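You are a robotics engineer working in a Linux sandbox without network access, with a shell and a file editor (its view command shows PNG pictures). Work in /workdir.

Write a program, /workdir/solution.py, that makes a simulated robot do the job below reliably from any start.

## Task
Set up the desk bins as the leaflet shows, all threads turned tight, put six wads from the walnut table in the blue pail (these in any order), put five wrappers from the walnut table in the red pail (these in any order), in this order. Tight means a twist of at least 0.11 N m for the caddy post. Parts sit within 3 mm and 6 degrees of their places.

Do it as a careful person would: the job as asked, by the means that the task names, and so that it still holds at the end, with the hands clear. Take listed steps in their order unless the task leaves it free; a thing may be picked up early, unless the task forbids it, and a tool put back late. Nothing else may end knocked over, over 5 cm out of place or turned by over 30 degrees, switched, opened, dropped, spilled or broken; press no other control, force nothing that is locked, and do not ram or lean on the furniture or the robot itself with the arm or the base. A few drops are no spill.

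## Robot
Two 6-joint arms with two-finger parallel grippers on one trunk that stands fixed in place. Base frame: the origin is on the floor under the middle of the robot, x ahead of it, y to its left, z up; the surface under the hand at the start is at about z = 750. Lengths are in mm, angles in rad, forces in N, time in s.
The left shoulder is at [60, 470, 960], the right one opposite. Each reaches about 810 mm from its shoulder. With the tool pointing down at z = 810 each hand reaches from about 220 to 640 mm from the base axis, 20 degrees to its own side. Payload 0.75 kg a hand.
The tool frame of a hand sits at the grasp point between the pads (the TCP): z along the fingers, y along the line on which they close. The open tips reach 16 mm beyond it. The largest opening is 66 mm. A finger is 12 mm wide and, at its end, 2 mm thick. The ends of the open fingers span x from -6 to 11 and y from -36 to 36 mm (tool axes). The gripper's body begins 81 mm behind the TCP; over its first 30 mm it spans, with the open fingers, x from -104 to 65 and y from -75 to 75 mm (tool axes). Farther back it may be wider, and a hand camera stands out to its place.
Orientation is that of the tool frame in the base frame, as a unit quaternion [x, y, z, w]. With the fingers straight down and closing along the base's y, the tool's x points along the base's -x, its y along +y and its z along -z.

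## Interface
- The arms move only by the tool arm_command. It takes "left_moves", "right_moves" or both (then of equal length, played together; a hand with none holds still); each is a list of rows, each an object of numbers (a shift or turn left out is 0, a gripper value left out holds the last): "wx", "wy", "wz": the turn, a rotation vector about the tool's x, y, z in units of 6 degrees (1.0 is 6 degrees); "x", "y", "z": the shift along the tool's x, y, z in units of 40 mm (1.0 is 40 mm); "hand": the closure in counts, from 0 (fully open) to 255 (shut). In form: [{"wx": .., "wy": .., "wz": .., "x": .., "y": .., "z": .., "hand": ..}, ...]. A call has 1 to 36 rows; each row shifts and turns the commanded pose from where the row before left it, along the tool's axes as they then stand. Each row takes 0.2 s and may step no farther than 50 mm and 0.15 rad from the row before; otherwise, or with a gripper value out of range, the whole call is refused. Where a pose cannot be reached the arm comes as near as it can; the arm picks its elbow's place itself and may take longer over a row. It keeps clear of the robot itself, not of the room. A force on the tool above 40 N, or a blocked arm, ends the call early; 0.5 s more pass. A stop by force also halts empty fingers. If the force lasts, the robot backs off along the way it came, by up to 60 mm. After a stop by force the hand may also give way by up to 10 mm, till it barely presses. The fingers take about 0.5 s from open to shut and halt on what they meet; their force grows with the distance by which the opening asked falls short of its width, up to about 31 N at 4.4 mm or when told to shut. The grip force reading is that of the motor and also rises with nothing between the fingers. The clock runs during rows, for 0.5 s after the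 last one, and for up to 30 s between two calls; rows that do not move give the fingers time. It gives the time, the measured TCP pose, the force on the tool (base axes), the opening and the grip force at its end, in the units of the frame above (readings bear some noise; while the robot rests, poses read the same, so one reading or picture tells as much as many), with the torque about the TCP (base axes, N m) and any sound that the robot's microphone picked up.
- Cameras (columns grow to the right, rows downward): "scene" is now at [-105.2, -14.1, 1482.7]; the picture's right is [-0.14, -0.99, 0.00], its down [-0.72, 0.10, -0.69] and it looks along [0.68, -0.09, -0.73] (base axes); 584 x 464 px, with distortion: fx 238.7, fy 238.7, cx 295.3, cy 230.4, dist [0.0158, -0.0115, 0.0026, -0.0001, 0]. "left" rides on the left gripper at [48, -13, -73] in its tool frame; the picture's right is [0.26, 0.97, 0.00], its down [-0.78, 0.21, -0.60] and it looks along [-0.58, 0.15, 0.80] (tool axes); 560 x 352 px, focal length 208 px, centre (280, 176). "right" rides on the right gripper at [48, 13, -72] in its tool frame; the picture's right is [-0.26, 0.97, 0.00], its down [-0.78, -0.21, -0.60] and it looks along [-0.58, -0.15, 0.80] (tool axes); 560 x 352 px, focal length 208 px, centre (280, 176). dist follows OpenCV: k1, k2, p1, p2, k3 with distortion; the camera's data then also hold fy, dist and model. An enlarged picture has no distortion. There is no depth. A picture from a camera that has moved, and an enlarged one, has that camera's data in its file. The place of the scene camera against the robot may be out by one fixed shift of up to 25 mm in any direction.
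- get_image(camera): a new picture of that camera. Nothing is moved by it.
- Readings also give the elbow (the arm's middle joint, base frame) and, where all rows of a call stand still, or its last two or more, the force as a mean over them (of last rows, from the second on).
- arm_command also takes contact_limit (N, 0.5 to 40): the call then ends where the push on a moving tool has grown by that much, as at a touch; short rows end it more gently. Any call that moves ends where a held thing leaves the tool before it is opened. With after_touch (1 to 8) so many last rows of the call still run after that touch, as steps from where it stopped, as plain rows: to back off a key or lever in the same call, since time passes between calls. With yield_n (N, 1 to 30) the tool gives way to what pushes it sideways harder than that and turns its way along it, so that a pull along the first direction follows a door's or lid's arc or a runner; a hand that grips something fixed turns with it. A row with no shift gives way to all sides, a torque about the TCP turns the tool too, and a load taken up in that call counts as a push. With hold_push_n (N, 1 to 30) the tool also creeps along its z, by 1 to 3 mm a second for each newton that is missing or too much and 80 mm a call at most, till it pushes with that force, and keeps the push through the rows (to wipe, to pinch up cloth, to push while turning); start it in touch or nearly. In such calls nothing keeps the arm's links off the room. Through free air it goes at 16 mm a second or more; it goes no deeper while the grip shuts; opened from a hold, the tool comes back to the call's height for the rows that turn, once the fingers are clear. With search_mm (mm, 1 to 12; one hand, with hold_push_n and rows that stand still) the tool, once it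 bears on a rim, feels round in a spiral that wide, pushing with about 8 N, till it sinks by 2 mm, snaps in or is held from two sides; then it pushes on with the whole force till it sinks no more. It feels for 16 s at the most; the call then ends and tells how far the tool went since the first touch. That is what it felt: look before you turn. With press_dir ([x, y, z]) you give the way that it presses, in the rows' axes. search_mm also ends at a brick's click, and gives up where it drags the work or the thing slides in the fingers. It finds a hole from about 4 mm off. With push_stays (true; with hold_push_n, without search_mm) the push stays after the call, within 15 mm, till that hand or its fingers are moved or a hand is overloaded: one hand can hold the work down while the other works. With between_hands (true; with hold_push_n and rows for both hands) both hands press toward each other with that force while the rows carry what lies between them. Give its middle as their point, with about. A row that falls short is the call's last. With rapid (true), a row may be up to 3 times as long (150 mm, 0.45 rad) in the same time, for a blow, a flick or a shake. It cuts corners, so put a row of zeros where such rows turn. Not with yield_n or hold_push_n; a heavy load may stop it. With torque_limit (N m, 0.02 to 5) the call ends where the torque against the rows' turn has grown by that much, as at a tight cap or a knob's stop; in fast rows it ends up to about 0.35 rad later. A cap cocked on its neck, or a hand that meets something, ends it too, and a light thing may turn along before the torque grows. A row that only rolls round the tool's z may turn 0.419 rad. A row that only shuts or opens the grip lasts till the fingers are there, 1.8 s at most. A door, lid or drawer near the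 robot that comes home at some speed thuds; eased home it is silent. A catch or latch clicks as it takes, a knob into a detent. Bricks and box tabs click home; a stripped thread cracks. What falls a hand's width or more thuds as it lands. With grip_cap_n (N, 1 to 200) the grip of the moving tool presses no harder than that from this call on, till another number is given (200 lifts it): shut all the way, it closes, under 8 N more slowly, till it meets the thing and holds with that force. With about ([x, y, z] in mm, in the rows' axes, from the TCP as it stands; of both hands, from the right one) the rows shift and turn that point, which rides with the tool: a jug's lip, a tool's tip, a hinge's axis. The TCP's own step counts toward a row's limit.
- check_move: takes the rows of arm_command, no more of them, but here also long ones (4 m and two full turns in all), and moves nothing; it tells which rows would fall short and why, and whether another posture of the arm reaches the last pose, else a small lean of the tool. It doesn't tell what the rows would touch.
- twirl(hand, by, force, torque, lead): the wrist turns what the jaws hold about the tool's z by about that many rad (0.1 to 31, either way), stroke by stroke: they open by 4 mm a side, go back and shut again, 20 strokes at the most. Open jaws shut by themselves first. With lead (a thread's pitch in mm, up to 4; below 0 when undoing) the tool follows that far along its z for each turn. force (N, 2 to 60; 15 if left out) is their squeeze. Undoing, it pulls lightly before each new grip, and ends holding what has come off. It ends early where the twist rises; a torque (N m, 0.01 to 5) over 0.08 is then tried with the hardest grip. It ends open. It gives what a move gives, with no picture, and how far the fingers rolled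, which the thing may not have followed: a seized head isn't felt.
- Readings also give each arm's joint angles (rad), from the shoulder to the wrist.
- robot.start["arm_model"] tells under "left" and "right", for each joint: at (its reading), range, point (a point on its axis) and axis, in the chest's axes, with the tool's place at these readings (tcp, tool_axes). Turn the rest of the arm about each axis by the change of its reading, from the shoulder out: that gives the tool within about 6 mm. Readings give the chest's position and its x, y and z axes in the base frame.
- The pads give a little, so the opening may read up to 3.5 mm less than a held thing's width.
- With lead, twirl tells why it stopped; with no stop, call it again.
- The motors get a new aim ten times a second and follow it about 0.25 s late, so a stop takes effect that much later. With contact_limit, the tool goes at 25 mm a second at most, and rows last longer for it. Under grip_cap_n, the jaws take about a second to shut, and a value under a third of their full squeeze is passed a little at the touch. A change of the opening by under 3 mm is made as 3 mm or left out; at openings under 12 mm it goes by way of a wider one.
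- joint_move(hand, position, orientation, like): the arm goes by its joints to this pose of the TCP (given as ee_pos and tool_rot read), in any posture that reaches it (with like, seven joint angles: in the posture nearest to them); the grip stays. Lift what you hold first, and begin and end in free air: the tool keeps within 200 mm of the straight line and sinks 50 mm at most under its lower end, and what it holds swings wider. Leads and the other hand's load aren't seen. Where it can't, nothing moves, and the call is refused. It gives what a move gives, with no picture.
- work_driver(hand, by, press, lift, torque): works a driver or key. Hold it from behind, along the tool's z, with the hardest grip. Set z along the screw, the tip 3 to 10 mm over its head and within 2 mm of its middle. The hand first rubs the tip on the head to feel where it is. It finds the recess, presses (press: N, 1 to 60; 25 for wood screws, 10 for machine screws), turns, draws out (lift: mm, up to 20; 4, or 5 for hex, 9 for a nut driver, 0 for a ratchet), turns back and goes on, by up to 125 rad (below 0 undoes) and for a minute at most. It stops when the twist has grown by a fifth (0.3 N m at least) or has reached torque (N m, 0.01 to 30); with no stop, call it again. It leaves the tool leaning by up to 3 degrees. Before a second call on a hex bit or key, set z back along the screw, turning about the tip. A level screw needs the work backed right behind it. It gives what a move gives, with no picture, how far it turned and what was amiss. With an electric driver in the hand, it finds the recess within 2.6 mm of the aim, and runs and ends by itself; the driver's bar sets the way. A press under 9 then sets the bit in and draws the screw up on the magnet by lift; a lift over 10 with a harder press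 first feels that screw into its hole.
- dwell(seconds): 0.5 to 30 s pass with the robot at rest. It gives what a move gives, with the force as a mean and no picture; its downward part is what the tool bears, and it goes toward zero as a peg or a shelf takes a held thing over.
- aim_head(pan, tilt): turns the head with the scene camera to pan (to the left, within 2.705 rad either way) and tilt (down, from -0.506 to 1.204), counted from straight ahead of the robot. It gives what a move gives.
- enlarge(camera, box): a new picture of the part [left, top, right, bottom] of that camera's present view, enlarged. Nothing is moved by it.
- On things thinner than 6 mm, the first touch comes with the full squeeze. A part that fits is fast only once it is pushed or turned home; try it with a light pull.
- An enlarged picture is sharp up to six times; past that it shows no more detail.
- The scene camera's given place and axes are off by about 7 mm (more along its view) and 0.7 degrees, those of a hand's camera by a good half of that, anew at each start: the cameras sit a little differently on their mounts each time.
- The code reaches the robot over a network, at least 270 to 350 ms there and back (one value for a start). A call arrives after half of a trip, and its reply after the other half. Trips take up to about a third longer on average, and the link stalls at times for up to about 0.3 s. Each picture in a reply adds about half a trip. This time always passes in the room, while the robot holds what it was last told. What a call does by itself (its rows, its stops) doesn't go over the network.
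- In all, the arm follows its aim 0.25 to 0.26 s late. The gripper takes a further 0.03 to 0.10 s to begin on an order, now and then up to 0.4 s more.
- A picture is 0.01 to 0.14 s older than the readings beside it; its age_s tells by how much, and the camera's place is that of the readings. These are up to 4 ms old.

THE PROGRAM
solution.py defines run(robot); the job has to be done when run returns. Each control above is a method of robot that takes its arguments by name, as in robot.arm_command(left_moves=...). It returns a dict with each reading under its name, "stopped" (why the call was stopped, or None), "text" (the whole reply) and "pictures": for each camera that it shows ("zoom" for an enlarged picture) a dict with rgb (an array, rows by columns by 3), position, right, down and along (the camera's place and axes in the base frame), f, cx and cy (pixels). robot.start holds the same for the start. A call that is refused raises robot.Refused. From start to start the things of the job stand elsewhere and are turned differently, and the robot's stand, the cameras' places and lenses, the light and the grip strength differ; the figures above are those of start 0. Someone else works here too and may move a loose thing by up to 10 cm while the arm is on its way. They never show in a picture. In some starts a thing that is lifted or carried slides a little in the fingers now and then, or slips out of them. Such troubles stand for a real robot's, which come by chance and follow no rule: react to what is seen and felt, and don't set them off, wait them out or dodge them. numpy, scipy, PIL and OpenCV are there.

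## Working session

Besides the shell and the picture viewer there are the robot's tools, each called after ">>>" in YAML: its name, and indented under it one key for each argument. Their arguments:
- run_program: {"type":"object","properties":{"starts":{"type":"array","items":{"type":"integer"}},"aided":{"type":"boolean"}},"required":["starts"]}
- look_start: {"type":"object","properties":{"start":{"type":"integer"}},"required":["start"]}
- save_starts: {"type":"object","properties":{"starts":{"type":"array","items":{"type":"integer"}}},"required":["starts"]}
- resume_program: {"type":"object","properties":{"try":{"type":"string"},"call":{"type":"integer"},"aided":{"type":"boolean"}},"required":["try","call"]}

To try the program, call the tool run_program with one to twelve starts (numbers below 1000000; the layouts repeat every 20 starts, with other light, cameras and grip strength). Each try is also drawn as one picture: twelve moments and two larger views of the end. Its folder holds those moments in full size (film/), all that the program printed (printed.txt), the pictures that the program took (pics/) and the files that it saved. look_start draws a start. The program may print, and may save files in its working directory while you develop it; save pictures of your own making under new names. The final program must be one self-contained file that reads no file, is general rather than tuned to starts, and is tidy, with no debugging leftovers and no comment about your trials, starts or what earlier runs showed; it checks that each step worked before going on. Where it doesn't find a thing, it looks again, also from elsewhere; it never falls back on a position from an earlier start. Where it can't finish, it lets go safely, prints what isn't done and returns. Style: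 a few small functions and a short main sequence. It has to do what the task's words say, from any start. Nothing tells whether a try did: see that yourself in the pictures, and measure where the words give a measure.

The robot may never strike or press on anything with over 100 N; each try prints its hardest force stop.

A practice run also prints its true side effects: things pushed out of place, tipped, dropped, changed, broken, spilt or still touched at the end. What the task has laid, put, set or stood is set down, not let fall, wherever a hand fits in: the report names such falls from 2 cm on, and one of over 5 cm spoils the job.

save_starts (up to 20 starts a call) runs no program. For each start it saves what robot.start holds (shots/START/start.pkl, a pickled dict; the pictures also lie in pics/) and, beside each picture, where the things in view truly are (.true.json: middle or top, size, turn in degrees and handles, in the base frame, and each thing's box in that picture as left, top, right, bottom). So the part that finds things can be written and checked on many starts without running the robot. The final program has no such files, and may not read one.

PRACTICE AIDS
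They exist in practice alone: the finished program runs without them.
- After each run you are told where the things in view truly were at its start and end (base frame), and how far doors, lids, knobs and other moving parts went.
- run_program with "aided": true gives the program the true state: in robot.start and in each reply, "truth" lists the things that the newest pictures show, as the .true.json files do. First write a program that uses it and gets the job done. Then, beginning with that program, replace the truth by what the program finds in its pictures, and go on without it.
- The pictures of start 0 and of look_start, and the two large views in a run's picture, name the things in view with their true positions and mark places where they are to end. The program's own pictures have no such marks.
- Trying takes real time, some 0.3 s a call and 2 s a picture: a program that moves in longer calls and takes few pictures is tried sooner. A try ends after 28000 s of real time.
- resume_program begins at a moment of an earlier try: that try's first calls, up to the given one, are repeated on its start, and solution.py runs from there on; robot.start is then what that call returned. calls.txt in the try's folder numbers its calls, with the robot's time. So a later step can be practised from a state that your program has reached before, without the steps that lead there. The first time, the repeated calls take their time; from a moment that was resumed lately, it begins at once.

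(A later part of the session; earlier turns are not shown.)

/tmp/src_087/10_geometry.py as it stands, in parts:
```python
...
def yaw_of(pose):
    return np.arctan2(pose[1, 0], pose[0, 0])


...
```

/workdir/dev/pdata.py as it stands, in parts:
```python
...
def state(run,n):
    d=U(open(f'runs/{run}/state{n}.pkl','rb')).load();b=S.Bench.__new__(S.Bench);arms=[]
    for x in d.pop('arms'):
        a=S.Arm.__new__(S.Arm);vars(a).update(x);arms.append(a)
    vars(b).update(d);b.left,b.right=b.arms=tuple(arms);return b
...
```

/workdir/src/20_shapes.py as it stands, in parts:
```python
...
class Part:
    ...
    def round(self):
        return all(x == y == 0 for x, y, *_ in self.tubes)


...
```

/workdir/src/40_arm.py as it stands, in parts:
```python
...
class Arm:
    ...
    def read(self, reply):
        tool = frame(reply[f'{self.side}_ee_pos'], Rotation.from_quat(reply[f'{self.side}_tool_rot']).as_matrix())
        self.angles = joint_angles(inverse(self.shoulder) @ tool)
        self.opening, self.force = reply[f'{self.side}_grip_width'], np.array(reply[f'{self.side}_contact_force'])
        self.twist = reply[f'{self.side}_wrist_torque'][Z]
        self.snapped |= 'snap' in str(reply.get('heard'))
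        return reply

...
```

```bash
cd /workdir && cat src/40_arm.py src/20_shapes.py; cat dev/whole.py dev/tail.py dev/rs.sh dev/pdata.py
```

```text
# ---------------------------------------------------------------- the arms

UPPER_ARM, FOREARM, HAND = 305.9, 300.0, 199.7
JOINT_AXES = (Z, Y, Y, Z, Y, Z)
LOWEST = np.array([-2.2, -1.2, 0.36, -2.4, 0.25, -3.04])
HIGHEST = np.array([2.2, 1.39, 2.6, 2.4, 2.10, 3.04])
DOWN = spin(Y, np.pi)
STICTION = np.array([0.16, 0.7, 0.4, 0.16, 0.22, 0.18]) * DEG  # how far each joint trails its command
STIFFNESS = np.array([61, 252, 240, 47, 135, 30]) * 1000  # N mm/rad
SWAY = np.outer([-2.2, 2, -1.8, 1.6, -1.4, 1.2, -1, 0.8, -0.6, 0.4, 0], STICTION * [1, 1, -1, 1, 1, 1])
ERROR_SPREAD = np.r_[np.array([0.7, 0.7, 0.9, 2.5, 2.5, 3.5]) * DEG,  # offsets of the joints
                     12, 12, 10, 0.5 * DEG, 0.5 * DEG,  # place of the shoulder
                     0.4, 0.4, 0.8, 0.2 * DEG, 0.2 * DEG, 0.2 * DEG]  # place of the camera
FINGER = np.array([(16, -3.5, 8, 0, 2), (-20, -14, 16, 3, 18), (-47, -26, 26, 5, 28), (-80, -26, 26, 5, 28)])  # z, xs, ys
HAND_BOXES = (((-20, 35), (-75, 75), (-115, -79)), ((35, 65), (-38, 38), (-105, -72)),
              ((-104, -20), (-38, 38), (-160, -105)), ((-38, 38), (-38, 38), (-200, -115)))


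def joint_frames(angles):
    """The frames of the six joints and of the tool, seen from the shoulder."""
    frames, pose = [], np.eye(4)
    for k, (axis, length) in enumerate(zip(JOINT_AXES, (0, UPPER_ARM, FOREARM, 0, 0, HAND))):
        frames.append(pose @ spin(axis, angles[..., k]))
        pose = frames[-1] @ slide(z=length)
    return frames + [pose]


def joint_angles(tool, least_bend=0.0):
    """The angles that give the tool this pose, seen from the shoulder; a stretched arm where it is too far."""
    x, y, z = np.moveaxis(tool[..., :3, 3] - HAND * tool[..., :3, 2], -1, 0)
    bend = np.arccos(np.clip((x * x + y * y + z * z - UPPER_ARM ** 2 - FOREARM ** 2) / (2 * UPPER_ARM * FOREARM), -1, 1))
    swing, bend = np.arctan2(y, x), np.maximum(bend, least_bend)
    lift = np.arctan2(np.hypot(x, y), z) - np.arctan2(FOREARM * np.sin(bend), UPPER_ARM + FOREARM * np.cos(bend))
    wrist = spin(Y, -lift - bend) @ spin(Z, -swing) @ tool
    return np.stack([swing, lift, bend, np.arctan2(wrist[..., 1, 2], wrist[..., 0, 2]),
                     np.arccos(np.clip(wrist[..., 2, 2], -1, 1)), np.arctan2(wrist[..., 2, 1], -wrist[..., 2, 0])], -1)


def droop(angles):
    """How far the arm's weight pulls each joint from its command."""
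    outreach = np.linalg.norm(joint_frames(angles)[-1][..., :2, 3], axis=-1)
    return (np.array([0, 0.1, 0.35, 0, 0, 0]) + np.multiply.outer(outreach, [0, 0.0019, 0, 0, 0, 0])) * DEG


def leeway(angles):
    """How far the joints are from the nearest end of their ranges."""
    return np.minimum(angles - LOWEST, HIGHEST - angles).min(-1)


def paced(aims, speed):
    """Joint angles along a path through the aims, for each row of at most so many mm."""
    aims = np.vstack([np.linspace(a, b, 2 + int(abs(b - a).max() / 0.02))[:-1] for a, b in zip(aims, aims[1:])] + [aims[-1]])
    poses = joint_frames(aims)[-1]
    steps = change_between(poses[:-1], poses[1:])
    spent = np.cumsum(np.maximum(np.linalg.norm(steps[:, :3], axis=1) / speed, np.linalg.norm(steps[:, 3:], axis=1) / 0.14))
    marks = np.linspace(0, spent[-1], 2 + int(spent[-1]))[1:]
    return np.stack([np.interp(marks, np.r_[0, spent], column) for column in aims.T], 1)


def finger_points(opening, side, depths=(16, 9, 2, -6, -14, -23, -34, -47, -63, -80)):
    sections = np.stack([np.interp(np.negative(depths), -FINGER[:, 0], column) for column in FINGER.T], 1)
    points = np.vstack([block(np.linspace(left, right, 3), (inner, outer), (z,)) for z, left, right, inner, outer in sections])
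    return (points + [0, opening / 2, 0]) * [1, side, 1]


def finger_edges(view, opening, pose):
    """The outline of the fingertips in the hand's camera; pose is that of the tool, taken about the camera."""
    lines = (((13.9, 13.7, -11), (8.85, 2.8, 14.2), 12), ((6.6, 0, 16), (-2, 0, 16), 6),
             ((-1.8, 0.07, 14.2), (-13.9, 3.4, -20), 12))
    for (start, end, count), side in itertools.product(lines, (1, -1)):
        points = (np.linspace(start, end, count) + [0, opening / 2, 0]) * [1, side, 1] - view.pose[:3, 3]
        along = unit(np.gradient(view.project(apply(pose, points)), axis=0))
        yield 'any', points, along @ [[0, 1], [-1, 0]]


def camera_pose(picture):
    return frame(picture['position'], np.stack([picture['right'], picture['down'], picture['along']], 1))


def zoom(robot, camera, wide, pixels, margin=8):
    """An enlarged picture that holds these pixels of the camera's wide view."""
    size = np.array(wide.rgb.shape[1::-1], float)
    pixels = np.clip(pixels + 0.5, 0, size)
    extent = size * np.clip(((np.ptp(pixels, axis=0) + 2 * margin) / size).max(), 0.07, 1)
    corner = np.clip((pixels.min(0) + pixels.max(0) - extent) / 2, 0, size - extent)
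    return robot.enlarge(camera=camera, box=[*map(float, corner), *map(float, corner + extent)])['pictures']['zoom']


class Arm:
    """Moves an arm to true poses, making up for its calibrated errors and for the friction in its joints."""

    def __init__(self, robot, side):
        self.robot, self.side, self.sign = robot, side, 1 if side == 'left' else -1
        self.shoulder = slide(60, 470 * self.sign, 960)
        self.given_mount = frame((48.1, -12.7 * self.sign, -72.7), np.transpose(
            [[0.256 * self.sign, 0.9666, 0], [-0.7755, 0.2054 * self.sign, -0.597], [-0.5772, 0.1528 * self.sign, 0.8022]]))
        self.mount = self.given_mount
        self.wide = View(robot.start['pictures'][side], self.mount)
        self.error, self.sightings = np.zeros(len(ERROR_SPREAD)), []
        self.home = joint_angles(slide(220, 50 * self.sign, 120) @ DOWN)
        self.load, self.load_pose = None, None  # the part in the hand and its pose in the tool's frame
        self.snapped = False
        self.read(robot.start)
        self.aim, self.trim = self.angles - droop(self.angles), np.zeros(6)  # the command, and what it needs beyond the droop

    def read(self, reply):
        tool = frame(reply[f'{self.side}_ee_pos'], Rotation.from_quat(reply[f'{self.side}_tool_rot']).as_matrix())
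        self.angles = joint_angles(inverse(self.shoulder) @ tool)
        self.opening, self.force = reply[f'{self.side}_grip_width'], np.array(reply[f'{self.side}_contact_force'])
        self.twist = reply[f'{self.side}_wrist_torque'][Z]
        self.snapped |= 'snap' in str(reply.get('heard'))
        return reply

    def true_frames(self, angles, error=None):
        error = self.error if error is None else error
        base = nudged(self.shoulder, np.r_[error[6:11], 0])
        return [base @ pose for pose in joint_frames(angles + error[:6])]

    def angles_for(self, pose, least_bend=0.0):
        base = nudged(self.shoulder, np.r_[self.error[6:11], 0])
        return joint_angles(inverse(base) @ pose, least_bend) - self.error[:6]

    def bearing(self, pose):
        return np.arctan2(pose[..., 1, 3] - self.shoulder[1, 3], pose[..., 0, 3] - self.shoulder[0, 3])

    @property
    def pose(self):
        return self.true_frames(self.angles)[-1]

    def command(self, rows, **options):
        reply = self.read(self.robot.arm_command(**{f'{self.side}_moves': rows}, **options))
        if reply['stopped'] or 'out of reach' in reply['text']:
            self.aim = self.angles - droop(self.angles) + self.trim
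        if self.load and 'left the tool' in str(reply['stopped']):
            name, self.load = self.load.name, None
            self.back_out(min(self.opening + 16, 66))
            raise Trouble(f'the {name} has slipped out of the fingers')
        return reply

    def send(self, aims, **options):
        """Runs the command through these joint angles, one to a row; gives why it was stopped, or None."""
        poses = joint_frames(np.vstack([self.aim, aims]))[-1]
        steps = change_between(np.eye(4), inverse(poses[:-1]) @ poses[1:]) / np.repeat([40, 6 * DEG], 3)
        rows = [dict(zip(('x', 'y', 'z', 'wx', 'wy', 'wz'), map(float, step))) for step in steps]
        for first in range(0, len(rows), 36):
            reply = self.command(rows[first:first + 36], **options)
            if reply['stopped'] or 'out of reach' in reply['text']:
                return reply['stopped'] or 'out of reach'
        self.aim = aims[-1]
        return None

    def give(self, force):
        """How far the joints give under this force on the tool."""
        *joints, tool = self.true_frames(self.angles)
        levers = [np.cross(joint[:3, axis], tool[:3, 3] - joint[:3, 3]) for joint, axis in zip(joints, JOINT_AXES)]
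        return np.array(levers) @ force / STIFFNESS

    def weigh(self):
        """Takes the trim of the two joints that bear the arm from the force reading."""
        self.trim[1:3] = (self.aim + self.give(self.force) + droop(self.angles) - self.angles)[1:3]

    def follow(self, path, speed=40, push=0.0, **options):
        """Moves through a list of joint angles at so many mm a row; the command leads each joint by its friction."""
        path = np.vstack([self.angles, path])
        lead = self.trim - droop(path[1:]) + STICTION * np.tanh(np.diff(path, axis=0) / (0.1 * DEG)) - self.give([0, 0, push])
        aims = np.vstack([self.aim, np.stack([path[:-1] + lead, path[1:] + lead], 1).reshape(-1, 6)])
        return self.send(paced(aims, speed), **options)

    def line(self, start, end):
        """The joint angles along the straight line between two poses, or as near to it as the arm reaches."""
        change = change_between(start, end)
        count = 2 + int(max(np.linalg.norm(change[:3]) / 20, np.linalg.norm(change[3:]) / 0.15))
        return self.angles_for(np.array([nudged(start, change * share) for share in np.linspace(0, 1, count)]), LOWEST[2] - 0.06)

    def go(self, pose, speed=15, **options):
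        return self.follow(self.line(self.pose, pose)[1:], speed, **options)

    def settle(self, pose, tolerance=0.9, tries=3):
        """Corrects the command until the tool has come to this pose; a fading sway frees the joints from their friction."""
        goal = self.angles_for(pose, LOWEST[2] - 0.06)
        for _ in range(tries):
            off = change_between(self.pose, pose)
            miss = max(*abs(off[:3] / [1, 1, 2]), 100 * np.linalg.norm(off[3:]))
            aims = goal - droop(goal) + self.trim + SWAY
            if miss < tolerance or self.send(np.vstack([paced([self.aim, aims[0]], 40), aims[1:]])):
                break
            self.trim = self.trim + 0.7 * (goal - self.angles)

    def insist(self, pose):
        """Leads the command on by what the tool lacks of this pose on the level, as when friction holds its load back."""
        for _ in range(4):
            off = change_between(self.pose, pose) * [1, 1, 0, 0, 0, 1]
            if np.linalg.norm(off[:2]) > 2.5 or abs(off[5]) > 1.5 * DEG:
                self.send(paced([self.aim, self.aim + self.angles_for(nudged(self.pose, off)) - self.angles], 12))

    def roll(self, angle, step, **options):
        """Turns the last joint alone to this angle, by so much a row."""
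        aims = np.linspace(self.aim, np.r_[self.aim[:5], angle], 2 + int(abs(angle - self.aim[5]) / step))
        return self.send(np.vstack([aims[1:], aims[-1]]), **options)

    def relax(self):
        """Takes the command back to where the tool is, so that it presses on nothing; the last joint keeps its aim."""
        self.weigh()
        self.send(paced(np.array([self.aim, np.r_[(self.angles - droop(self.angles) + self.trim)[:5], self.aim[5]]]), 20))

    def grip(self, opening, **options):
        """Opens the fingers that far; 0 shuts them on what lies between."""
        if opening == 0 or abs(opening - self.opening) > 2:
            self.command([{'hand': float(np.interp(opening, (0, 19, 35, 50, 66), (255, 180, 120, 60, 0)))}], **options)
        return self.opening

    def back_out(self, opening):
        self.grip(opening)
        self.go(self.pose @ slide(z=-45))

    def rest_at(self, angles):
        """Ends a move with a joint move, after which the commanded pose is known again."""
        tool = self.shoulder @ joint_frames(angles)[-1]
        with contextlib.suppress(self.robot.Refused):
            self.read(self.robot.joint_move(hand=self.side, position=tool[:3, 3].tolist(),
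                                            orientation=Rotation.from_matrix(tool[:3, :3]).as_quat().tolist()))
            self.aim, self.trim = angles, np.zeros(6)

    def hide(self, view, whole_arm=False):
        """Marks where the fingers, or all of the arm, stand in a view."""
        for side in (1, -1):
            fingers = finger_points(self.opening - 1.6, side, (16, -20, -48)) * [1.1, 1.04, 1.03]
            view.cover(apply(self.pose, fingers), view.hidden)
        if whole_arm:
            frames = self.true_frames(self.angles)
            for pose, box in [(frames[-1], box) for box in HAND_BOXES] + [(frames[2], ((-42, 42), (-42, 42), (0, FOREARM + 40)))]:
                view.cover(apply(pose, block(*box)), view.hidden)
        return view

    def look(self, points):
        """An enlarged view of these points from the hand's camera."""
        picture = zoom(self.robot, self.side, self.wide, self.wide.project(apply(inverse(self.pose), points)))
        self.angles = joint_angles(inverse(self.shoulder) @ camera_pose(picture) @ inverse(self.given_mount))
        return self.hide(View(picture, self.pose @ nudged(self.mount, self.error[11:])))

    def find_fingers(self):
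        """Finds where the camera sits on the hand, from its pictures of the fingertips."""
        sights = []
        for opening in (36, 50, 66):
            self.grip(opening)
            picture = zoom(self.robot, self.side, self.wide, self.wide.project(block((-15, 20), (-46, 46), (-5, 16))))
            sights.append((View(picture, self.given_mount), self.opening))
        self.mount = fit_mount(sights, self.given_mount)

    def calibrate(self):
        """Fits the arm's errors to all sightings: joint angles, a landmark's pose in the camera and its true pose."""
        angles, seen, true = map(np.array, zip(*self.sightings))

        def misses(scaled):
            error = scaled * ERROR_SPREAD
            off = change_between(true, self.true_frames(angles, error)[-1] @ nudged(self.mount, error[11:]) @ seen)
            return np.r_[(off / [0.6, 0.6, 0.8, 0.3 * DEG, 0.3 * DEG, 0.15 * DEG]).ravel(), scaled]

        self.error = least_squares(misses, self.error / ERROR_SPREAD, loss='soft_l1', f_scale=1.5).x * ERROR_SPREAD


def fit_mount(sights, mount):
    guess = slide(*mount[:3, 3])
    shifts = block(*[np.arange(-11, 11.1)] * 3)
    scores = 0
    for view, opening in sights:
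        for _, points, normals in finger_edges(view, opening, guess):
            pixels = view.project(apply(guess, points[::2]) + shifts[:, None])
            step = sample(view.rgb, pixels + 4 * normals[::2]) - sample(view.rgb, pixels - 4 * normals[::2])
< truncated lines 270-282 >
...   The colour 'lit' stands for a grey top that is lighter than the wall below its edge;
    a 'cover' hides what is behind it, but its own outline is not relied on.
    """
    colour: str
    corners: np.ndarray
    window: np.ndarray = None
    hole: bool = False

    def moved(self, pose):
        return replace(self, corners=apply(pose, self.corners), window=None if self.window is None else apply(pose, self.window))

    def above(self, level):
        return np.maximum(self.corners, [-np.inf, -np.inf, level])


@dataclass(eq=False)
class Part:
    """Its frame lies in the middle of its foot, with z up and -y to its front.

    Tubes (x, y, middle radius, half thickness, bottom, top) are the room that a hand has to leave it.
    The lowest mm of it, up to sunk, may be hidden by what it stands in.
    """
    name: str
    pieces: list
    tubes: list
    radius: float
    height: float
    sunk: float = 0.0
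    yaws: tuple = (0.0,)

    @property
    def colour(self):
        return self.pieces[0].colour

    @property
    def corners(self):
        return np.vstack([piece.corners for piece in self.pieces])

    @property
    def round(self):
        return all(x == y == 0 for x, y, *_ in self.tubes)


WELL_X, WELL_Y, WELL_TOP, SLOT_Y, SLOT_TOP, PLATE = 80.0, 14.0, 30.0, -60.5, 21.7, 8.0


def in_any_colour(part):
    return replace(part, pieces=[replace(piece, colour='any') if piece.window is None else piece for piece in part.pieces])


def with_lit_top(corners):
    return [Piece('grey', corners), Piece('lit', corners[corners[:, 2] == corners[:, 2].max()], window=corners)]


def caddy_pieces():
    pieces = with_lit_top(np.vstack([lathe((14.8, 0), (14.8, PLATE), x=x, y=y) for x in (-135, 135) for y in (-58.8, 58.8)]))
    for x in (-WELL_X, WELL_X):
        pieces += with_lit_top(block((x - 40, x + 40), (SLOT_Y - 7.5, SLOT_Y + 7.5), (PLATE, SLOT_TOP)))
    for colour, x in (('blue', -WELL_X), ('red', WELL_X)):
        pieces += with_lit_top(lathe((56.8, PLATE), (56.8, WELL_TOP), x=x, y=WELL_Y))
        pieces.append(Piece(colour, circle(30, PLATE + 0.4, x, WELL_Y), window=circle(51, WELL_TOP, x, WELL_Y)))
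    return pieces


def caddy_tubes():
    tubes = [(x, y, 0, 42, 0, PLATE) for x in (-112, -56, 0, 56, 112) for y in (-36, 36)] + [(0, WELL_Y, 0, 5, 0, 30)]
    for x in (-WELL_X, WELL_X):
        tubes += [(x, WELL_Y, 54.5, 2.5, 0, 30)] + [(x + along, SLOT_Y, 0, 8, 0, 22) for along in (-33, -16, 0, 16, 33)]
    return tubes


def pail(colour):
    tubes = [(0, 0, 50.5, 2, 0, 45), (0, 0, 53.5, 2, 45, 85), (0, 0, 56.2, 1.8, 85, 120)]
    return Part(f'{colour} pail', [Piece(colour, lathe((46, 0), (49, 2.7), (58, 120)))], tubes, 58, 120)


def ring(colour):
    pieces = [Piece(colour, lathe((62.8, 0), (62.8, 10.3), (61, 15.5))),
              Piece(colour, circle(52.4, 15), window=circle(58, 0), hole=True)]
    return Part(f'{colour} ring', pieces, [(0, 0, 57.7, 5.3, 0, 16)], 63, 16)


def sign(colour):
    return Part(f'{colour} sign', [Piece(colour, block((-34.8, 34.8), (-2, 2), (0, 41.8)))],
                [(x, 0, 0, 2, 0, 42) for x in np.linspace(-33, 33, 9)], 35, 42, 22, tuple(np.arange(-180, 0, 10) * DEG))


def scrap(name):
    """A piece of litter; its x is its long way."""
    length, width, height = (45, 36, 26) if name == 'wad' else (66, 40, 20)
    tubes = [(x * (length - width) / 2, 0, 0, width / 2, 0, height) for x in (-1, 1)]
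    corners = block((-length / 2, length / 2), (-width / 2, width / 2), (0, height))
    return Part(name, [Piece('any', corners)], tubes, length / 2 + 3, height)


CADDY = Part('caddy', caddy_pieces(), caddy_tubes(), 165, 30, PLATE - 0.5)
POST = Part('post', [Piece('grey', lathe((10.9, 0), (10.9, 139))), Piece('grey', lathe((6, 139), (6, 151)))],
            [(0, 0, 0, 11.5, 0, 152)], 12, 152, 50)
KNOB = Part('knob', [Piece('orange', lathe((20, 18), (20, 27), (19, 29.3), (14, 32), (4, 34))),
                     Piece('orange', lathe((14, 0), (14, 18)))], [(0, 0, 0, 14, 0, 18), (0, 0, 0, 20, 18, 34)], 20, 34)
BLUE_PAIL, RED_PAIL = PAILS = pail('blue'), pail('red')
YELLOW_RING, GREEN_RING = RINGS = ring('yellow'), ring('green')
RING_OF = dict(zip(PAILS, RINGS))
BLUE_SIGN, RED_SIGN = SIGNS = sign('blue'), sign('red')
RACK = Part('rack', [Piece('any', block((-52, 52), (-52, 58), (0, 29)))],
            [(x, y, 0, 30, 0, 29) for x in (-24, 24) for y in (-24, 28)], 75, 29)
RACK_FLOOR = 8.0
OWL = ((-5, 52, 13, 11, 1), (-13.3, 74.5, 9, 9.5, 1), (0.8, 74.5, 9, 9.5, 1),  # belly and eyes: degrees from the pail's front,
       (-13, 75, 4, 4.5, 0.4), (0.2, 75, 4, 4.5, 0.4))  # height, half width, half height, paleness
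SEATS = {POST: slide(0, WELL_Y, 16), KNOB: slide(0, WELL_Y, 156),
         BLUE_PAIL: slide(-WELL_X, WELL_Y, PLATE), RED_PAIL: slide(WELL_X, WELL_Y, PLATE),
         YELLOW_RING: slide(-WELL_X, WELL_Y, 116), GREEN_RING: slide(WELL_X, WELL_Y, 116),
         BLUE_SIGN: slide(-WELL_X, SLOT_Y, PLATE), RED_SIGN: slide(WELL_X, SLOT_Y, PLATE)}


def hidden_foot(part):
    """How much of a part's foot may be hidden when it is in its seat."""
    return max(WELL_TOP - SEATS[part][2, 3], 0)


def assembly(mounted):
    """The caddy and the parts on it as one shape; those that have play in their seats only cover it."""
    pieces = [Piece(piece.colour if part in (POST, KNOB) else 'cover', apply(SEATS[part], piece.corners))
              for part in SEATS if part in mounted for piece in part.pieces if not piece.hole]
    return replace(CADDY, pieces=CADDY.pieces + pieces)


def run(robot):
  try:
    b=begin(robot);steps(b,FIRST,LAST);park(b);b.look(apply(b.poses[CADDY],b.shape(CADDY).corners));say('DONE')
  except SystemExit: pass


# ================================================================ development hooks
import pickle, base64, zlib, time, traceback, functools
np.set_printoptions(suppress=True, linewidth=200, precision=1)
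NAMES={'bin caddy':CADDY,'blue pail':BLUE_PAIL,'red pail':RED_PAIL,'caddy post':POST,'carrying knob':KNOB,'yellow pail ring':YELLOW_RING,'green pail ring':GREEN_RING,'blue sign':BLUE_SIGN,'red sign':RED_SIGN,'rack':RACK}
LOGF=open('trace.txt','w')
class Spy:
    def __init__(s,robot,n=0): s.r=robot;s.start=robot.start;s.Refused=robot.Refused;s.n=n;s.last=robot.start;s.truth=None
    def __getattr__(s,name):
        f=getattr(s.r,name)
        def call(**k):
            s.n+=1
            r=f(**k);s.last=r
            if r.get('truth') and r.get('pictures'): s.truth=r['truth']
            if name not in('enlarge','get_image','check_move'):
                side=k.get('hand') or ('left' if 'left_moves' in k else 'right');rows=k.get(side+'_moves',[])
                o={a:b for a,b in k.items() if a not in('left_moves','right_moves','hand','position','orientation')}
                extra=[l for l in r['text'].split('\n') if not l.startswith(('stops so far','left joints','right joints','left_','right_','time_s','chest','head','truth'))]
                log(f"   {name[:5]} {side[0]} n={len(rows)} {o or ''} p={np.array(r[side+'_ee_pos'])} F={np.array(r[side+'_contact_force'])} w={r[side+'_grip_width']} T={r[side+'_wrist_torque'][2]} t={r['time_s']}",*[e[:260] for e in extra])
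            return r
        return call
SPY=None
def log(*a): print(f'[{SPY.n}]',*a,file=LOGF,flush=True)
def say(*a): log('##',*a);print(f'[{SPY.n}]',*a)
def tilt_of(pose): return np.arccos(np.clip(pose[2,2],-1,1))
def show(x):
    if isinstance(x,Part): return x.name
    if isinstance(x,Arm): return x.side
    if isinstance(x,np.ndarray) and x.shape==(4,4): return f"<{x[:3,3]} y{yaw_of(x)/DEG:.1f} t{min(tilt_of(x),np.pi-tilt_of(x))/DEG:.1f}>"
    if isinstance(x,np.ndarray): return str(x) if x.size<8 else f'a{x.shape}'
    if isinstance(x,(tuple,list)): return '('+','.join(show(y) for y in x[:4])+')'
    if isinstance(x,(float,np.floating)): return f'{x:.2f}'
    if isinstance(x,(int,str,bool,np.bool_)) or x is None: return str(x)
    return '.'
def traced(f,enter=False):
    @functools.wraps(f)
    def g(*a,**k):
        if enter: log('>',f.__name__,*[show(x) for x in a if not isinstance(x,Bench)])
        t=time.process_time()
        try: r=f(*a,**k)
        except Trouble as e:
            log('!',f.__name__,e);raise
        if not enter or r is not None: log('=',f.__name__,*[show(x) for x in a if not isinstance(x,Bench)],'->',show(r),f'{time.process_time()-t:.1f}s')
        return r
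    return g
_fit=fit
DUMP=[p.name for p in (*LOOSE,CADDY)]
def fit(sights,guess,*a,**k):
    pose,share=_fit(sights,guess,*a,**k)
    if isinstance(sights[0][1],Part):
        if sights[0][0].rgb.shape[1]<900:
            log('  fit',sights[0][1].name,show(pose),'d',change_between(guess,pose)/[1,1,1,DEG,DEG,DEG],f'share {share:.2f}',*[f"TRUE {t['centre']} y{t.get('yaw')} t{t.get('tilt')}".replace('.0','') for t in SPY.truth or () if 'centre' in t and getattr(NAMES.get(t['name']),'name',0)==sights[0][1].name])
            if DUMP and sights[0][1].name in DUMP: pickle.dump(([(v.pose,v.f,v.centre,cv2.imencode('.png',v.hidden)[1]) for v,_ in sights],guess,a,k),open(f'fit{SPY.n:04d}.pkl','wb'))
            for j,(v,part) in enumerate(sights):
                im=(255*(np.clip(v.rgb[:,:,::-1],0,255)/255.)**.7).astype(np.uint8);im[v.hidden>0]//=2
                for c,P,n in outline(v,part,pose):
                    for u in v.project(apply(pose,P)):
                        if np.all(abs(u)<3000): cv2.circle(im,tuple(int(round(q*16)) for q in u),9,(255,255,255),-1,cv2.LINE_AA,4)
                cv2.imwrite(f'fit{SPY.n:04d}_{j}.jpg',im)
    return pose,share
_settle=Arm.settle
def settle(self,pose,*a,**k):
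    n=SPY.n;d0=change_between(pose,self.pose)/[1,1,1,DEG,DEG,DEG];r=_settle(self,pose,*a,**k)
    log('  settle',d0,'->',change_between(pose,self.pose)/[1,1,1,DEG,DEG,DEG],SPY.n-n);t=self.trim.copy();_weigh(self);log('  trim',np.round(t[1:3]/DEG,2).tolist(),'obs',np.round(self.trim[1:3]/DEG,2).tolist());self.trim=t;return r
Arm.settle=settle
_weigh=Arm.weigh
def weigh(self):
    t=self.trim.copy();_weigh(self);log('  weigh',np.round(t[1:3]/DEG,2).tolist(),'->',np.round(self.trim[1:3]/DEG,2).tolist())
Arm.weigh=weigh
_isdown=is_down
def is_down(b,arm,place,h):
    r=_isdown(b,arm,place,h);log('  is_down',arm.load.name,r,f'{height_above(arm,place):.1f}<{h:.1f}',change_between(place,arm.pose@arm.load_pose)/[1,1,1,DEG,DEG,DEG],'w',arm.opening);return r
class Pk(pickle.Pickler):
    def persistent_id(s,o):
        if isinstance(o,Part): return next((('n',k) for k,v in NAMES.items() if v is o),('s',o.name,id(o)))
        if isinstance(o,Spy): return ('r',)
class Up(pickle.Unpickler):
    made={}
    def persistent_load(s,i):
        return NAMES[i[1]] if i[0]=='n' else SPY if i[0]=='r' else s.made.setdefault(i,scrap(i[1]))
def checkpoint(b,tag):
    v=lambda w:dict(f=w.f,cx=w.centre[0]+.5,cy=w.centre[1]+.5,shape=w.rgb.shape,pose=w.pose)
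    d={k:x for k,x in vars(b).items() if k not in('left','right','arms','wide','map')}
    d['wide']=v(b.wide);d['arms']=[dict(vars(a),wide=v(a.wide)) for a in b.arms]
    with open(f'state{SPY.n}.pkl','wb') as f: Pk(f).dump(d)
    log('checkpoint',tag,SPY.n)
def restore(blob):
    import io
    d=Up(io.BytesIO(zlib.decompress(base64.b64decode(blob)))).load()
    v=lambda w:View(dict(w,rgb=np.zeros(w['shape'],np.uint8)),w['pose'])
    b=Bench.__new__(Bench);arms=[]
    for x in d.pop('arms'):
        a=Arm.__new__(Arm);a.snapped=False;vars(a).update(x);a.wide=v(a.wide);a.read(SPY.start);arms.append(a)
    vars(b).update(d);b.wide=v(b.wide);b.left,b.right=b.arms=tuple(arms);b.map=None
    if not any(a.load for a in arms): look_round(b)
    return b
def begin(robot):
    global SPY,FIRST,LAST
    RESUME=min(RESUMES,key=lambda r:abs(r[0]-robot.start['time_s']),default=None) if robot.start['time_s']>1 else None
    FIRST,LAST=RESUME[2:4] if RESUME else (0,99)
    SPY=Spy(robot,RESUME[1] if RESUME else 0)
    for n in TRACE:
        if n in globals(): globals()[n]=traced(globals()[n],True)
    return restore(RESUME[4]) if RESUME else Bench(SPY)
TRACE='hook_in lead_to sight_owl put_in screw_tight tighten put_aside calibrate close_in set_down release shift_to pick_for fetch_caddy clear_lane drag_once hand_over examine snap_home put_in_pail way_into rake rake_free seek recover look_down_on'.split()

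def steps(b,first,last=99):
    for name,f,*a in STEPS[first:last]:
        log('STEP',name);guarded(b,attempt,f,*a);checkpoint(b,name)
_attempt=attempt
def attempt(b,f,*a):
    @functools.wraps(f)
    def g(b,*a):
        try: return f(b,*a)
        except (Trouble,SPY.Refused) as e:
            say('trouble',f.__name__,*map(show,a),':',e);checkpoint(b,'trouble');raise
        except Exception:
            say('BUG',traceback.format_exc()[-700:]);checkpoint(b,'bug');raise
    return _attempt(b,g,*a)
_recover=recover
def recover(b):
    try: return _recover(b)
    except Trouble as e:
        say('trouble in recover:',e);raise
    except Exception:
        say('BUG in recover',traceback.format_exc()[-700:]);raise
def guarded(b,f,*a):
    try: return f(b,*a)
    except Exception as e:
        say('FAILED',f.__name__,repr(e) if isinstance(e,Trouble) else traceback.format_exc()[-900:]);checkpoint(b,'failed');raise SystemExit
#!/bin/bash
# rs.sh RUN:STATE:FIRST[:LAST] ...
python3 dev/build.py dev/whole.py "$@"
import sys,glob,re,os,pickle,numpy as np,cv2
os.chdir('/tmp');sys.path.insert(0,'/workdir');import solution as S;os.chdir('/workdir')
class U(pickle.Unpickler):
    def persistent_load(s,i): return S.NAMES[i[1]] if i[0]=='n' else None if i[0]=='r' else S.scrap(i[1])
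def state(run,n):
    d=U(open(f'runs/{run}/state{n}.pkl','rb')).load();b=S.Bench.__new__(S.Bench);arms=[]
    for x in d.pop('arms'):
        a=S.Arm.__new__(S.Arm);vars(a).update(x);arms.append(a)
    vars(b).update(d);b.left,b.right=b.arms=tuple(arms);return b
def pic(run,c):
    calls=[int(l.split()[0]) for l in open(f'runs/{run}/calls.txt') if 'enlarge' in l]
    P=sorted(glob.glob(f'runs/{run}/pics/*_zoom.png'),key=lambda f:int(os.path.basename(f).split('_')[0]))
    calls=calls[len(calls)-len(P):]
    return cv2.imread(P[calls.index(c)])[:,:,::-1].copy()
def views(run,n):
    V,guess,a,k=pickle.load(open(f'runs/{run}/fit{n:04d}.pkl','rb'));out=[]
    for j,(pose,f,c,h) in enumerate(V):
        v=S.View(dict(rgb=pic(run,n-len(V)+1+j),f=f,cx=c[0]+.5,cy=c[1]+.5),pose);v.hidden=cv2.imdecode(h,0);out.append(v)
    return out,guess
def posts(pats):
    for f in sorted(sum((glob.glob(f'runs/{p}*/trace.txt') for p in pats),[])):
        T=open(f).read();run=f.split('/')[1]
        m=re.search(r'checkpoint calibrate the arms finely (\d+)',T)
        if not m: continue
        b=state(run,m[1]);T=T[m.end():T.find('STEP set the caddy')]
        if 'put_in right' not in T: continue
        T=T[T.index('put_in right'):]
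        ns=sorted({int(x) for x in re.findall(r'\[(\d+)\]\s+fit post',T)});res=re.findall(r'is_down post (\w+) ',T)
        yield run,b,ns,res
class Q: n=0;truth=None
S.SPY=Q;S.log=lambda *a:None
```

```bash
cd /workdir && grep -n "checkpoint\|STEP\|##" runs/090_start161/trace.txt | sed -n 44,80p; sed -n '/^class TableMap/,/^def find_owl/p' src/30_vision.py
```

```text
1219:[801] checkpoint put wad 2 in the blue pail 801
1220:[801] STEP put wad 3 in the blue pail
1244:[814] ## trouble bin_piece wad blue pail : the wad has slipped out of the fingers
1245:[814] checkpoint trouble 814
1276:[838] checkpoint put wad 3 in the blue pail 838
1277:[838] STEP put wad 4 in the blue pail
1306:[858] checkpoint put wad 4 in the blue pail 858
1307:[858] STEP put wad 5 in the blue pail
1334:[874] ## trouble bin_piece wad blue pail : the wad has slipped out of the fingers
1335:[874] checkpoint trouble 874
1366:[898] checkpoint put wad 5 in the blue pail 898
1367:[898] STEP put wad 6 in the blue pail
1456:[960] ## trouble bin_piece wad blue pail : no further wad is to be had
1457:[960] checkpoint trouble 960
1545:[1023] ## trouble bin_piece wad blue pail : no further wad is to be had
1546:[1023] checkpoint trouble 1023
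1586:[1065] ## trouble bin_piece wad blue pail : no further wad is to be had
1587:[1065] checkpoint trouble 1065
1728:[1184] ## trouble bin_piece wad blue pail : the wad is no longer where it was
1729:[1184] checkpoint trouble 1184
1744:[1198] ## trouble bin_piece wad blue pail : the wad is no longer where it was
1745:[1198] checkpoint trouble 1198
1787:[1242] ## trouble bin_piece wad blue pail : no further wad is to be had
1788:[1242] checkpoint trouble 1242
1805:[1258] ## trouble bin_piece wad blue pail : the wad is no longer where it was
1806:[1258] checkpoint trouble 1258
1846:[1296] ## trouble bin_piece wad blue pail : the wad is no longer where it was
1847:[1296] checkpoint trouble 1296
1888:[1339] ## trouble bin_piece wad blue pail : no further wad is to be had
1889:[1339] checkpoint trouble 1339
1935:[1384] ## trouble bin_piece wad blue pail : the wad is no longer where it was
1936:[1384] checkpoint trouble 1384
1976:[1426] ## trouble bin_piece wad blue pail : no further wad is to be had
1977:[1426] checkpoint trouble 1426
2022:[1470] ## trouble bin_piece wad blue pail : the wad is no longer where it was
2023:[1470] checkpoint trouble 1470
2024:[1470] ## FAILED attempt Trouble(Trouble('the wad is no longer where it was'))
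class TableMap:
    """A view redrawn as from straight above, at the height of the litter, without the parts that are known."""

    def __init__(self, view, xs, ys, known, whole_table=False):
        self.eye, self.cell = view.pose[:3, 3], 1.5 if whole_table else 0.5
        grid = np.meshgrid(np.arange(*xs, self.cell), np.arange(*ys, self.cell), [TABLE + 12], indexing='ij')
        self.points = np.stack(grid, -1)[:, :, 0]
        pixels = view.project(self.points)
        blur = 0.4 * self.cell * view.scale(self.points.mean((0, 1)))
        rgb = cv2.GaussianBlur(view.rgb, (0, 0), blur) if blur > 0.8 else view.rgb
        colour = np.log((8 if whole_table else 30) + sample(rgb, pixels))
        covered = view.hidden | (view.hsv[..., 2] < 0.5)
        for part, pose in known.items():
            covered |= view.silhouette(part, pose)
        self.open = 1 - cv2.dilate(sample(covered, pixels, 1), self.disc(13 if whole_table else 7))
        if whole_table:
            self.sides = self.find_sides(colour)
            self.open &= (self.points[..., 1] > self.sides[0]) & (self.points[..., 1] < self.sides[1])
        self.light = colour.mean(2)
        grain = abs(self.light - cv2.GaussianBlur(self.light, (0, 0), 2.5))
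        self.rough = (cv2.GaussianBlur(grain, (0, 0), 2) > (0.04 if whole_table else 0.025)) & self.open
        self.yellow = sample(view.mask('yellow'), pixels)
        self.bare = self.open & (1 - cv2.morphologyEx(self.rough, cv2.MORPH_OPEN, self.disc(10)))

    def disc(self, diameter):
        return disc(diameter / self.cell)

    def find_sides(self, colour):
        """The y of the table's right and left edge."""
        steps = np.linalg.norm(np.roll(colour, 4, 1) - np.roll(colour, -4, 1), axis=2)
        edges = self.points[0, np.ma.median(np.ma.array(steps, mask=self.open == 0), axis=0).filled(1) > 0.13, 1]
        return max(edges[edges < -430], default=TABLE_Y[0]), min(edges[edges > 430], default=TABLE_Y[1])

    def leaflet(self):
        """Points on the largest patterned thing at the back of the table, without what lies before its straight foot."""
        behind = (self.points[..., 0] > 640) & (abs(self.points[..., 1]) < 470)
        _, labels, stats, _ = cv2.connectedComponentsWithStats(self.rough & behind)
        cells = labels == 1 + np.argmax(np.r_[stats[1:, cv2.CC_STAT_AREA], 0])
        if cells.sum() < 2500:
            return np.empty((0, 2))
        points, foot = self.points[cells][:, :2], self.points[cells & (cells.cumsum(0) == 1)][:, :2]
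        normals = spin(Z, np.arange(-30, 30, 0.5) * DEG)[:, :2, X]
        levels = normals @ foot.T
        support = (abs(levels[:, :, None] - levels[:, None]) < 2).sum(2)
        best = np.unravel_index(support.argmax(), support.shape)
        return points[points @ normals[best[0]] > levels[best] - 2]

    def litter(self, leaflet):
        """The kind and pose of each crumpled thing outside the leaflet's outline."""
        outside = depth_in(leaflet, self.points[..., :2].reshape(-1, 2)).reshape(self.open.shape) < -2
        solid = cv2.morphologyEx((self.rough | self.yellow & self.open) & outside, cv2.MORPH_CLOSE, self.disc(8))
        count, labels = cv2.connectedComponents(cv2.morphologyEx(solid, cv2.MORPH_OPEN, self.disc(19)))
        for label in range(1, count):
            patch = labels == label
            around = self.light[(cv2.dilate(patch.astype(np.uint8), self.disc(22)) > patch) & (self.open > 0)]
            for cells in self.split(np.argwhere(patch)):
                points, yellow, light = (layer[tuple(cells.T)] for layer in (self.points, self.yellow, self.light))
                middle = points.mean(0)
                smear = 5 * (middle - self.eye)[:2] / (middle - self.eye)[2]
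                sizes, axes = np.linalg.eigh(np.cov(points[:, :2].T) - np.outer(smear, smear))
                pale = len(around) and np.percentile(light, 85) > np.median(around) + 0.05
                if len(cells) * self.cell ** 2 > 600 and sizes[1] < 28 ** 2 and (pale or yellow.mean() > 0.22):
                    yield 'wrapper' if yellow.mean() > 0.22 else 'wad', on_table(*middle[:2], np.arctan2(axes[1, 1], axes[0, 1]))

    def split(self, cells):
        """Parts a patch that is too large or too long for one thing; the yellow wrappers are the larger things."""
        cell = self.cell / (1.15 if self.yellow[tuple(cells.T)].mean() > 0.4 else 1)
        width, length = np.sqrt(abs(np.linalg.eigvalsh(np.cov(cells.T)))) * cell
        count = max(int(len(cells) * cell ** 2 / 2400 + 0.4), 1 + (width > 8 and 24 < length < 40))
        if not 2 <= count <= 4:
            return [cells]
        labels = cv2.kmeans(cells.astype(np.float32), count, None, (cv2.TERM_CRITERIA_MAX_ITER, 20, 0), 3, cv2.KMEANS_PP_CENTERS)[1]
        return [cells[labels[:, 0] == k] for k in range(count)]

    def bare_spots(self, radius):
        """Places with nothing but table for that far round."""
        room = cv2.distanceTransform(np.pad(self.bare.astype(np.uint8), 1), cv2.DIST_L2, 5)[1:-1, 1:-1] * self.cell
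        return self.points[::14, ::14][room[::14, ::14] > radius][:, :2]
```

View /workdir/start0/pics/000_scene.png

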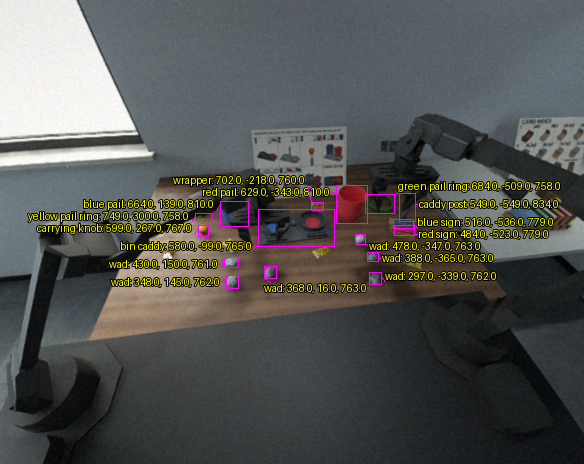

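```bash
cd /workdir && sed -n 1367,1460p runs/090_start161/trace.txt | grep -v "arm_c\|joint" | cut -c1-170 | head -50; sed -n 1700,1730p runs/090_start161/trace.txt | cut -c1-170
```

```text
[898] STEP put wad 6 in the blue pail
[898] > seek wad blue pail a(9, 4, 4)
[904]   fit caddy <[343.1  -3.1 750. ] y-90.7 t0.0> d [0.3 0.1 0.  0.  0.  0. ] share 0.59
[905]   fit caddy <[343.   -3.1 750. ] y-90.7 t0.0> d [-4.   0.3  0.   0.  -0.   1.9] share 0.62
[905] > look_down_on <[520.   0. 750.] y0.0 t0.0>
[907] > rake_free wad
[908] > examine left wad
[909] = examine left wad -> True 0.0s
[909] = rake_free wad -> False 11.7s
[909] > look_down_on <[340. 290. 750.] y0.0 t0.0>
[911] > rake_free wad
[912] > examine left wad
[913] = examine left wad -> True 0.0s
[913] = rake_free wad -> False 12.3s
[913] > look_down_on <[ 340. -290.  750.] y0.0 t0.0>
[917] > rake_free wad
[920] > examine left wad
[921] = examine left wad -> True 0.1s
[921] = rake_free wad -> False 12.8s
[921] > look_down_on <[600. 280. 750.] y0.0 t0.0>
[924] > rake_free wad
[925] > examine left wad
[926] = examine left wad -> True 0.0s
[926] = rake_free wad -> False 11.6s
[926] > look_down_on <[ 600. -280.  750.] y0.0 t0.0>
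[930] > rake_free wad
[933] > examine left wad
[934] = examine left wad -> True 0.1s
[934] = rake_free wad -> False 12.4s
[934] > look_down_on <[360. 540. 750.] y0.0 t0.0>
[936] > rake_free wad
[937] > examine left wad
[938] = examine left wad -> True 0.0s
[938] = rake_free wad -> False 12.0s
[938] > look_down_on <[ 360. -540.  750.] y0.0 t0.0>
[942] > rake_free wad
[945] > examine left wad
[946] = examine left wad -> True 0.0s
[946] = rake_free wad -> False 13.9s
[946] > look_down_on <[620. 540. 750.] y0.0 t0.0>
[949] > rake_free wad
[951] > examine left wad
[952] = examine left wad -> True 0.0s
[952] = rake_free wad -> False 11.3s
[952] > look_down_on <[ 620. -540.  750.] y0.0 t0.0>
[956] > rake_free wad
[959] > examine left wad
[960] = examine left wad -> True 0.0s
[960] = rake_free wad -> False 12.2s
[960] = seek wad blue pail a(9, 4, 4) -> False 115.7s
[1160] > examine left wad
[1161] = examine left wad -> True 0.1s
[1161] > rake left a(6, 4, 4)
[1162]    arm_c l n=1  p=[443.8  33.8 930.8] F=[-0.8  1.   0.9] w=18.1 T=0.01 t=2489.0
[1163]    arm_c l n=12  p=[469.8  44.6 823.3] F=[-1.5  0.9  0.1] w=18.1 T=-0.08 t=2492.3
[1164]    arm_c l n=3  p=[458.4  23.9 799.8] F=[ 1.8 -0.7  1.4] w=18.1 T=-0.09 t=2493.8
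[1165]    arm_c l n=5 {'contact_limit': 20} p=[457.5  24.7 772.8] F=[-9.6  8.   8.4] w=18.7 T=-0.1 t=2495.9
[1165]   weigh [0.0, 0.0] -> [1.1, -1.25]
[1166]    arm_c l n=1  p=[458.4  24.1 773.4] F=[-6.7  4.8  1.7] w=18.1 T=-0.03 t=2496.9
[1167]    arm_c l n=36 {'contact_limit': 25} p=[456.4 408.4 771.8] F=[ 1.1 -9.6  9.8] w=18.5 T=0.15 t=2514.7
[1168]    arm_c l n=4  p=[460.3 410.6 796.5] F=[ 2.3 -0.1 -2.8] w=18.1 T=0.11 t=2516.4
[1169]    arm_c l n=1  p=[460.2 410.6 796.6] F=[-0.6 -0.7 -0.2] w=65.7 T=-0.01 t=2518.2
[1170]    arm_c l n=13  p=[ 285.5  519.4 1080. ] F=[ 1.  -0.1 -1.7] w=65.7 T=0.0 t=2521.8
[1171]    joint l n=0  p=[ 280.7  519.3 1076.8] F=[3.4 0.  1.2] w=65.7 T=-0.02 t=2522.9
[1175]   fit caddy <[343.  -3. 750.] y-90.7 t0.0> d [ 0.   0.1  0.   0.   0.  -0. ] share 0.60
[1176]   fit caddy <[343.   -3.1 750. ] y-90.7 t0.0> d [-4.   0.3  0.   0.   0.   1.9] share 0.63
[1176] = rake_free wad -> True 7.9s
[1176] = seek wad blue pail a(9, 4, 4) -> True 22.8s
[1176] > seek wad blue pail a(9, 4, 4)
[1180]   fit caddy <[343.   -3.1 750. ] y-90.7 t0.0> d [ 0.   0.   0.   0.   0.  -0.1] share 0.61
[1180] > look_down_on <[520.   0. 750.] y0.0 t0.0>
[1181]    arm_c l n=26  p=[479.8  10.7 973.8] F=[-4.9  6.  -0.6] w=65.7 T=0.02 t=2534.9
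[1182] > rake_free wad
[1183]    arm_c l n=3  p=[447.   48.3 899.8] F=[ 5.9 -6.1 -0.6] w=65.7 T=0.0 t=2537.2
[1183] > examine left wad
[1184] ! examine the wad is no longer where it was
[1184] ! rake_free the wad is no longer where it was
[1184] ! seek the wad is no longer where it was
[1184] ## trouble bin_piece wad blue pail : the wad is no longer where it was
[1184] checkpoint trouble 1184
[1184] > recover
```

```bash
cd /workdir && cat > /tmp/r.py <<'E'
exec(open('/workdir/dev/pdata.py').read())
import time,types
b=state('090_start161',960)
print([(p.name,np.round(q[:3,3]),round(S.yaw_of(q)/S.DEG)) for p,q in b.poses.items() if p.name in('wad','wrapper','caddy')])
E
python3 /tmp/r.py
```

```text
[('caddy', array([343.,  -3., 750.]), -91), ('wrapper', array([ 327., -333.,  750.]), -155), ('wrapper', array([511., 248., 750.]), 68), ('wrapper', array([510., 347., 750.]), 118), ('wrapper', array([ 523., -333.,  750.]), 130), ('wrapper', array([592., 284., 750.]), 157), ('wad', array([440.,  22., 750.]), 104)]
```

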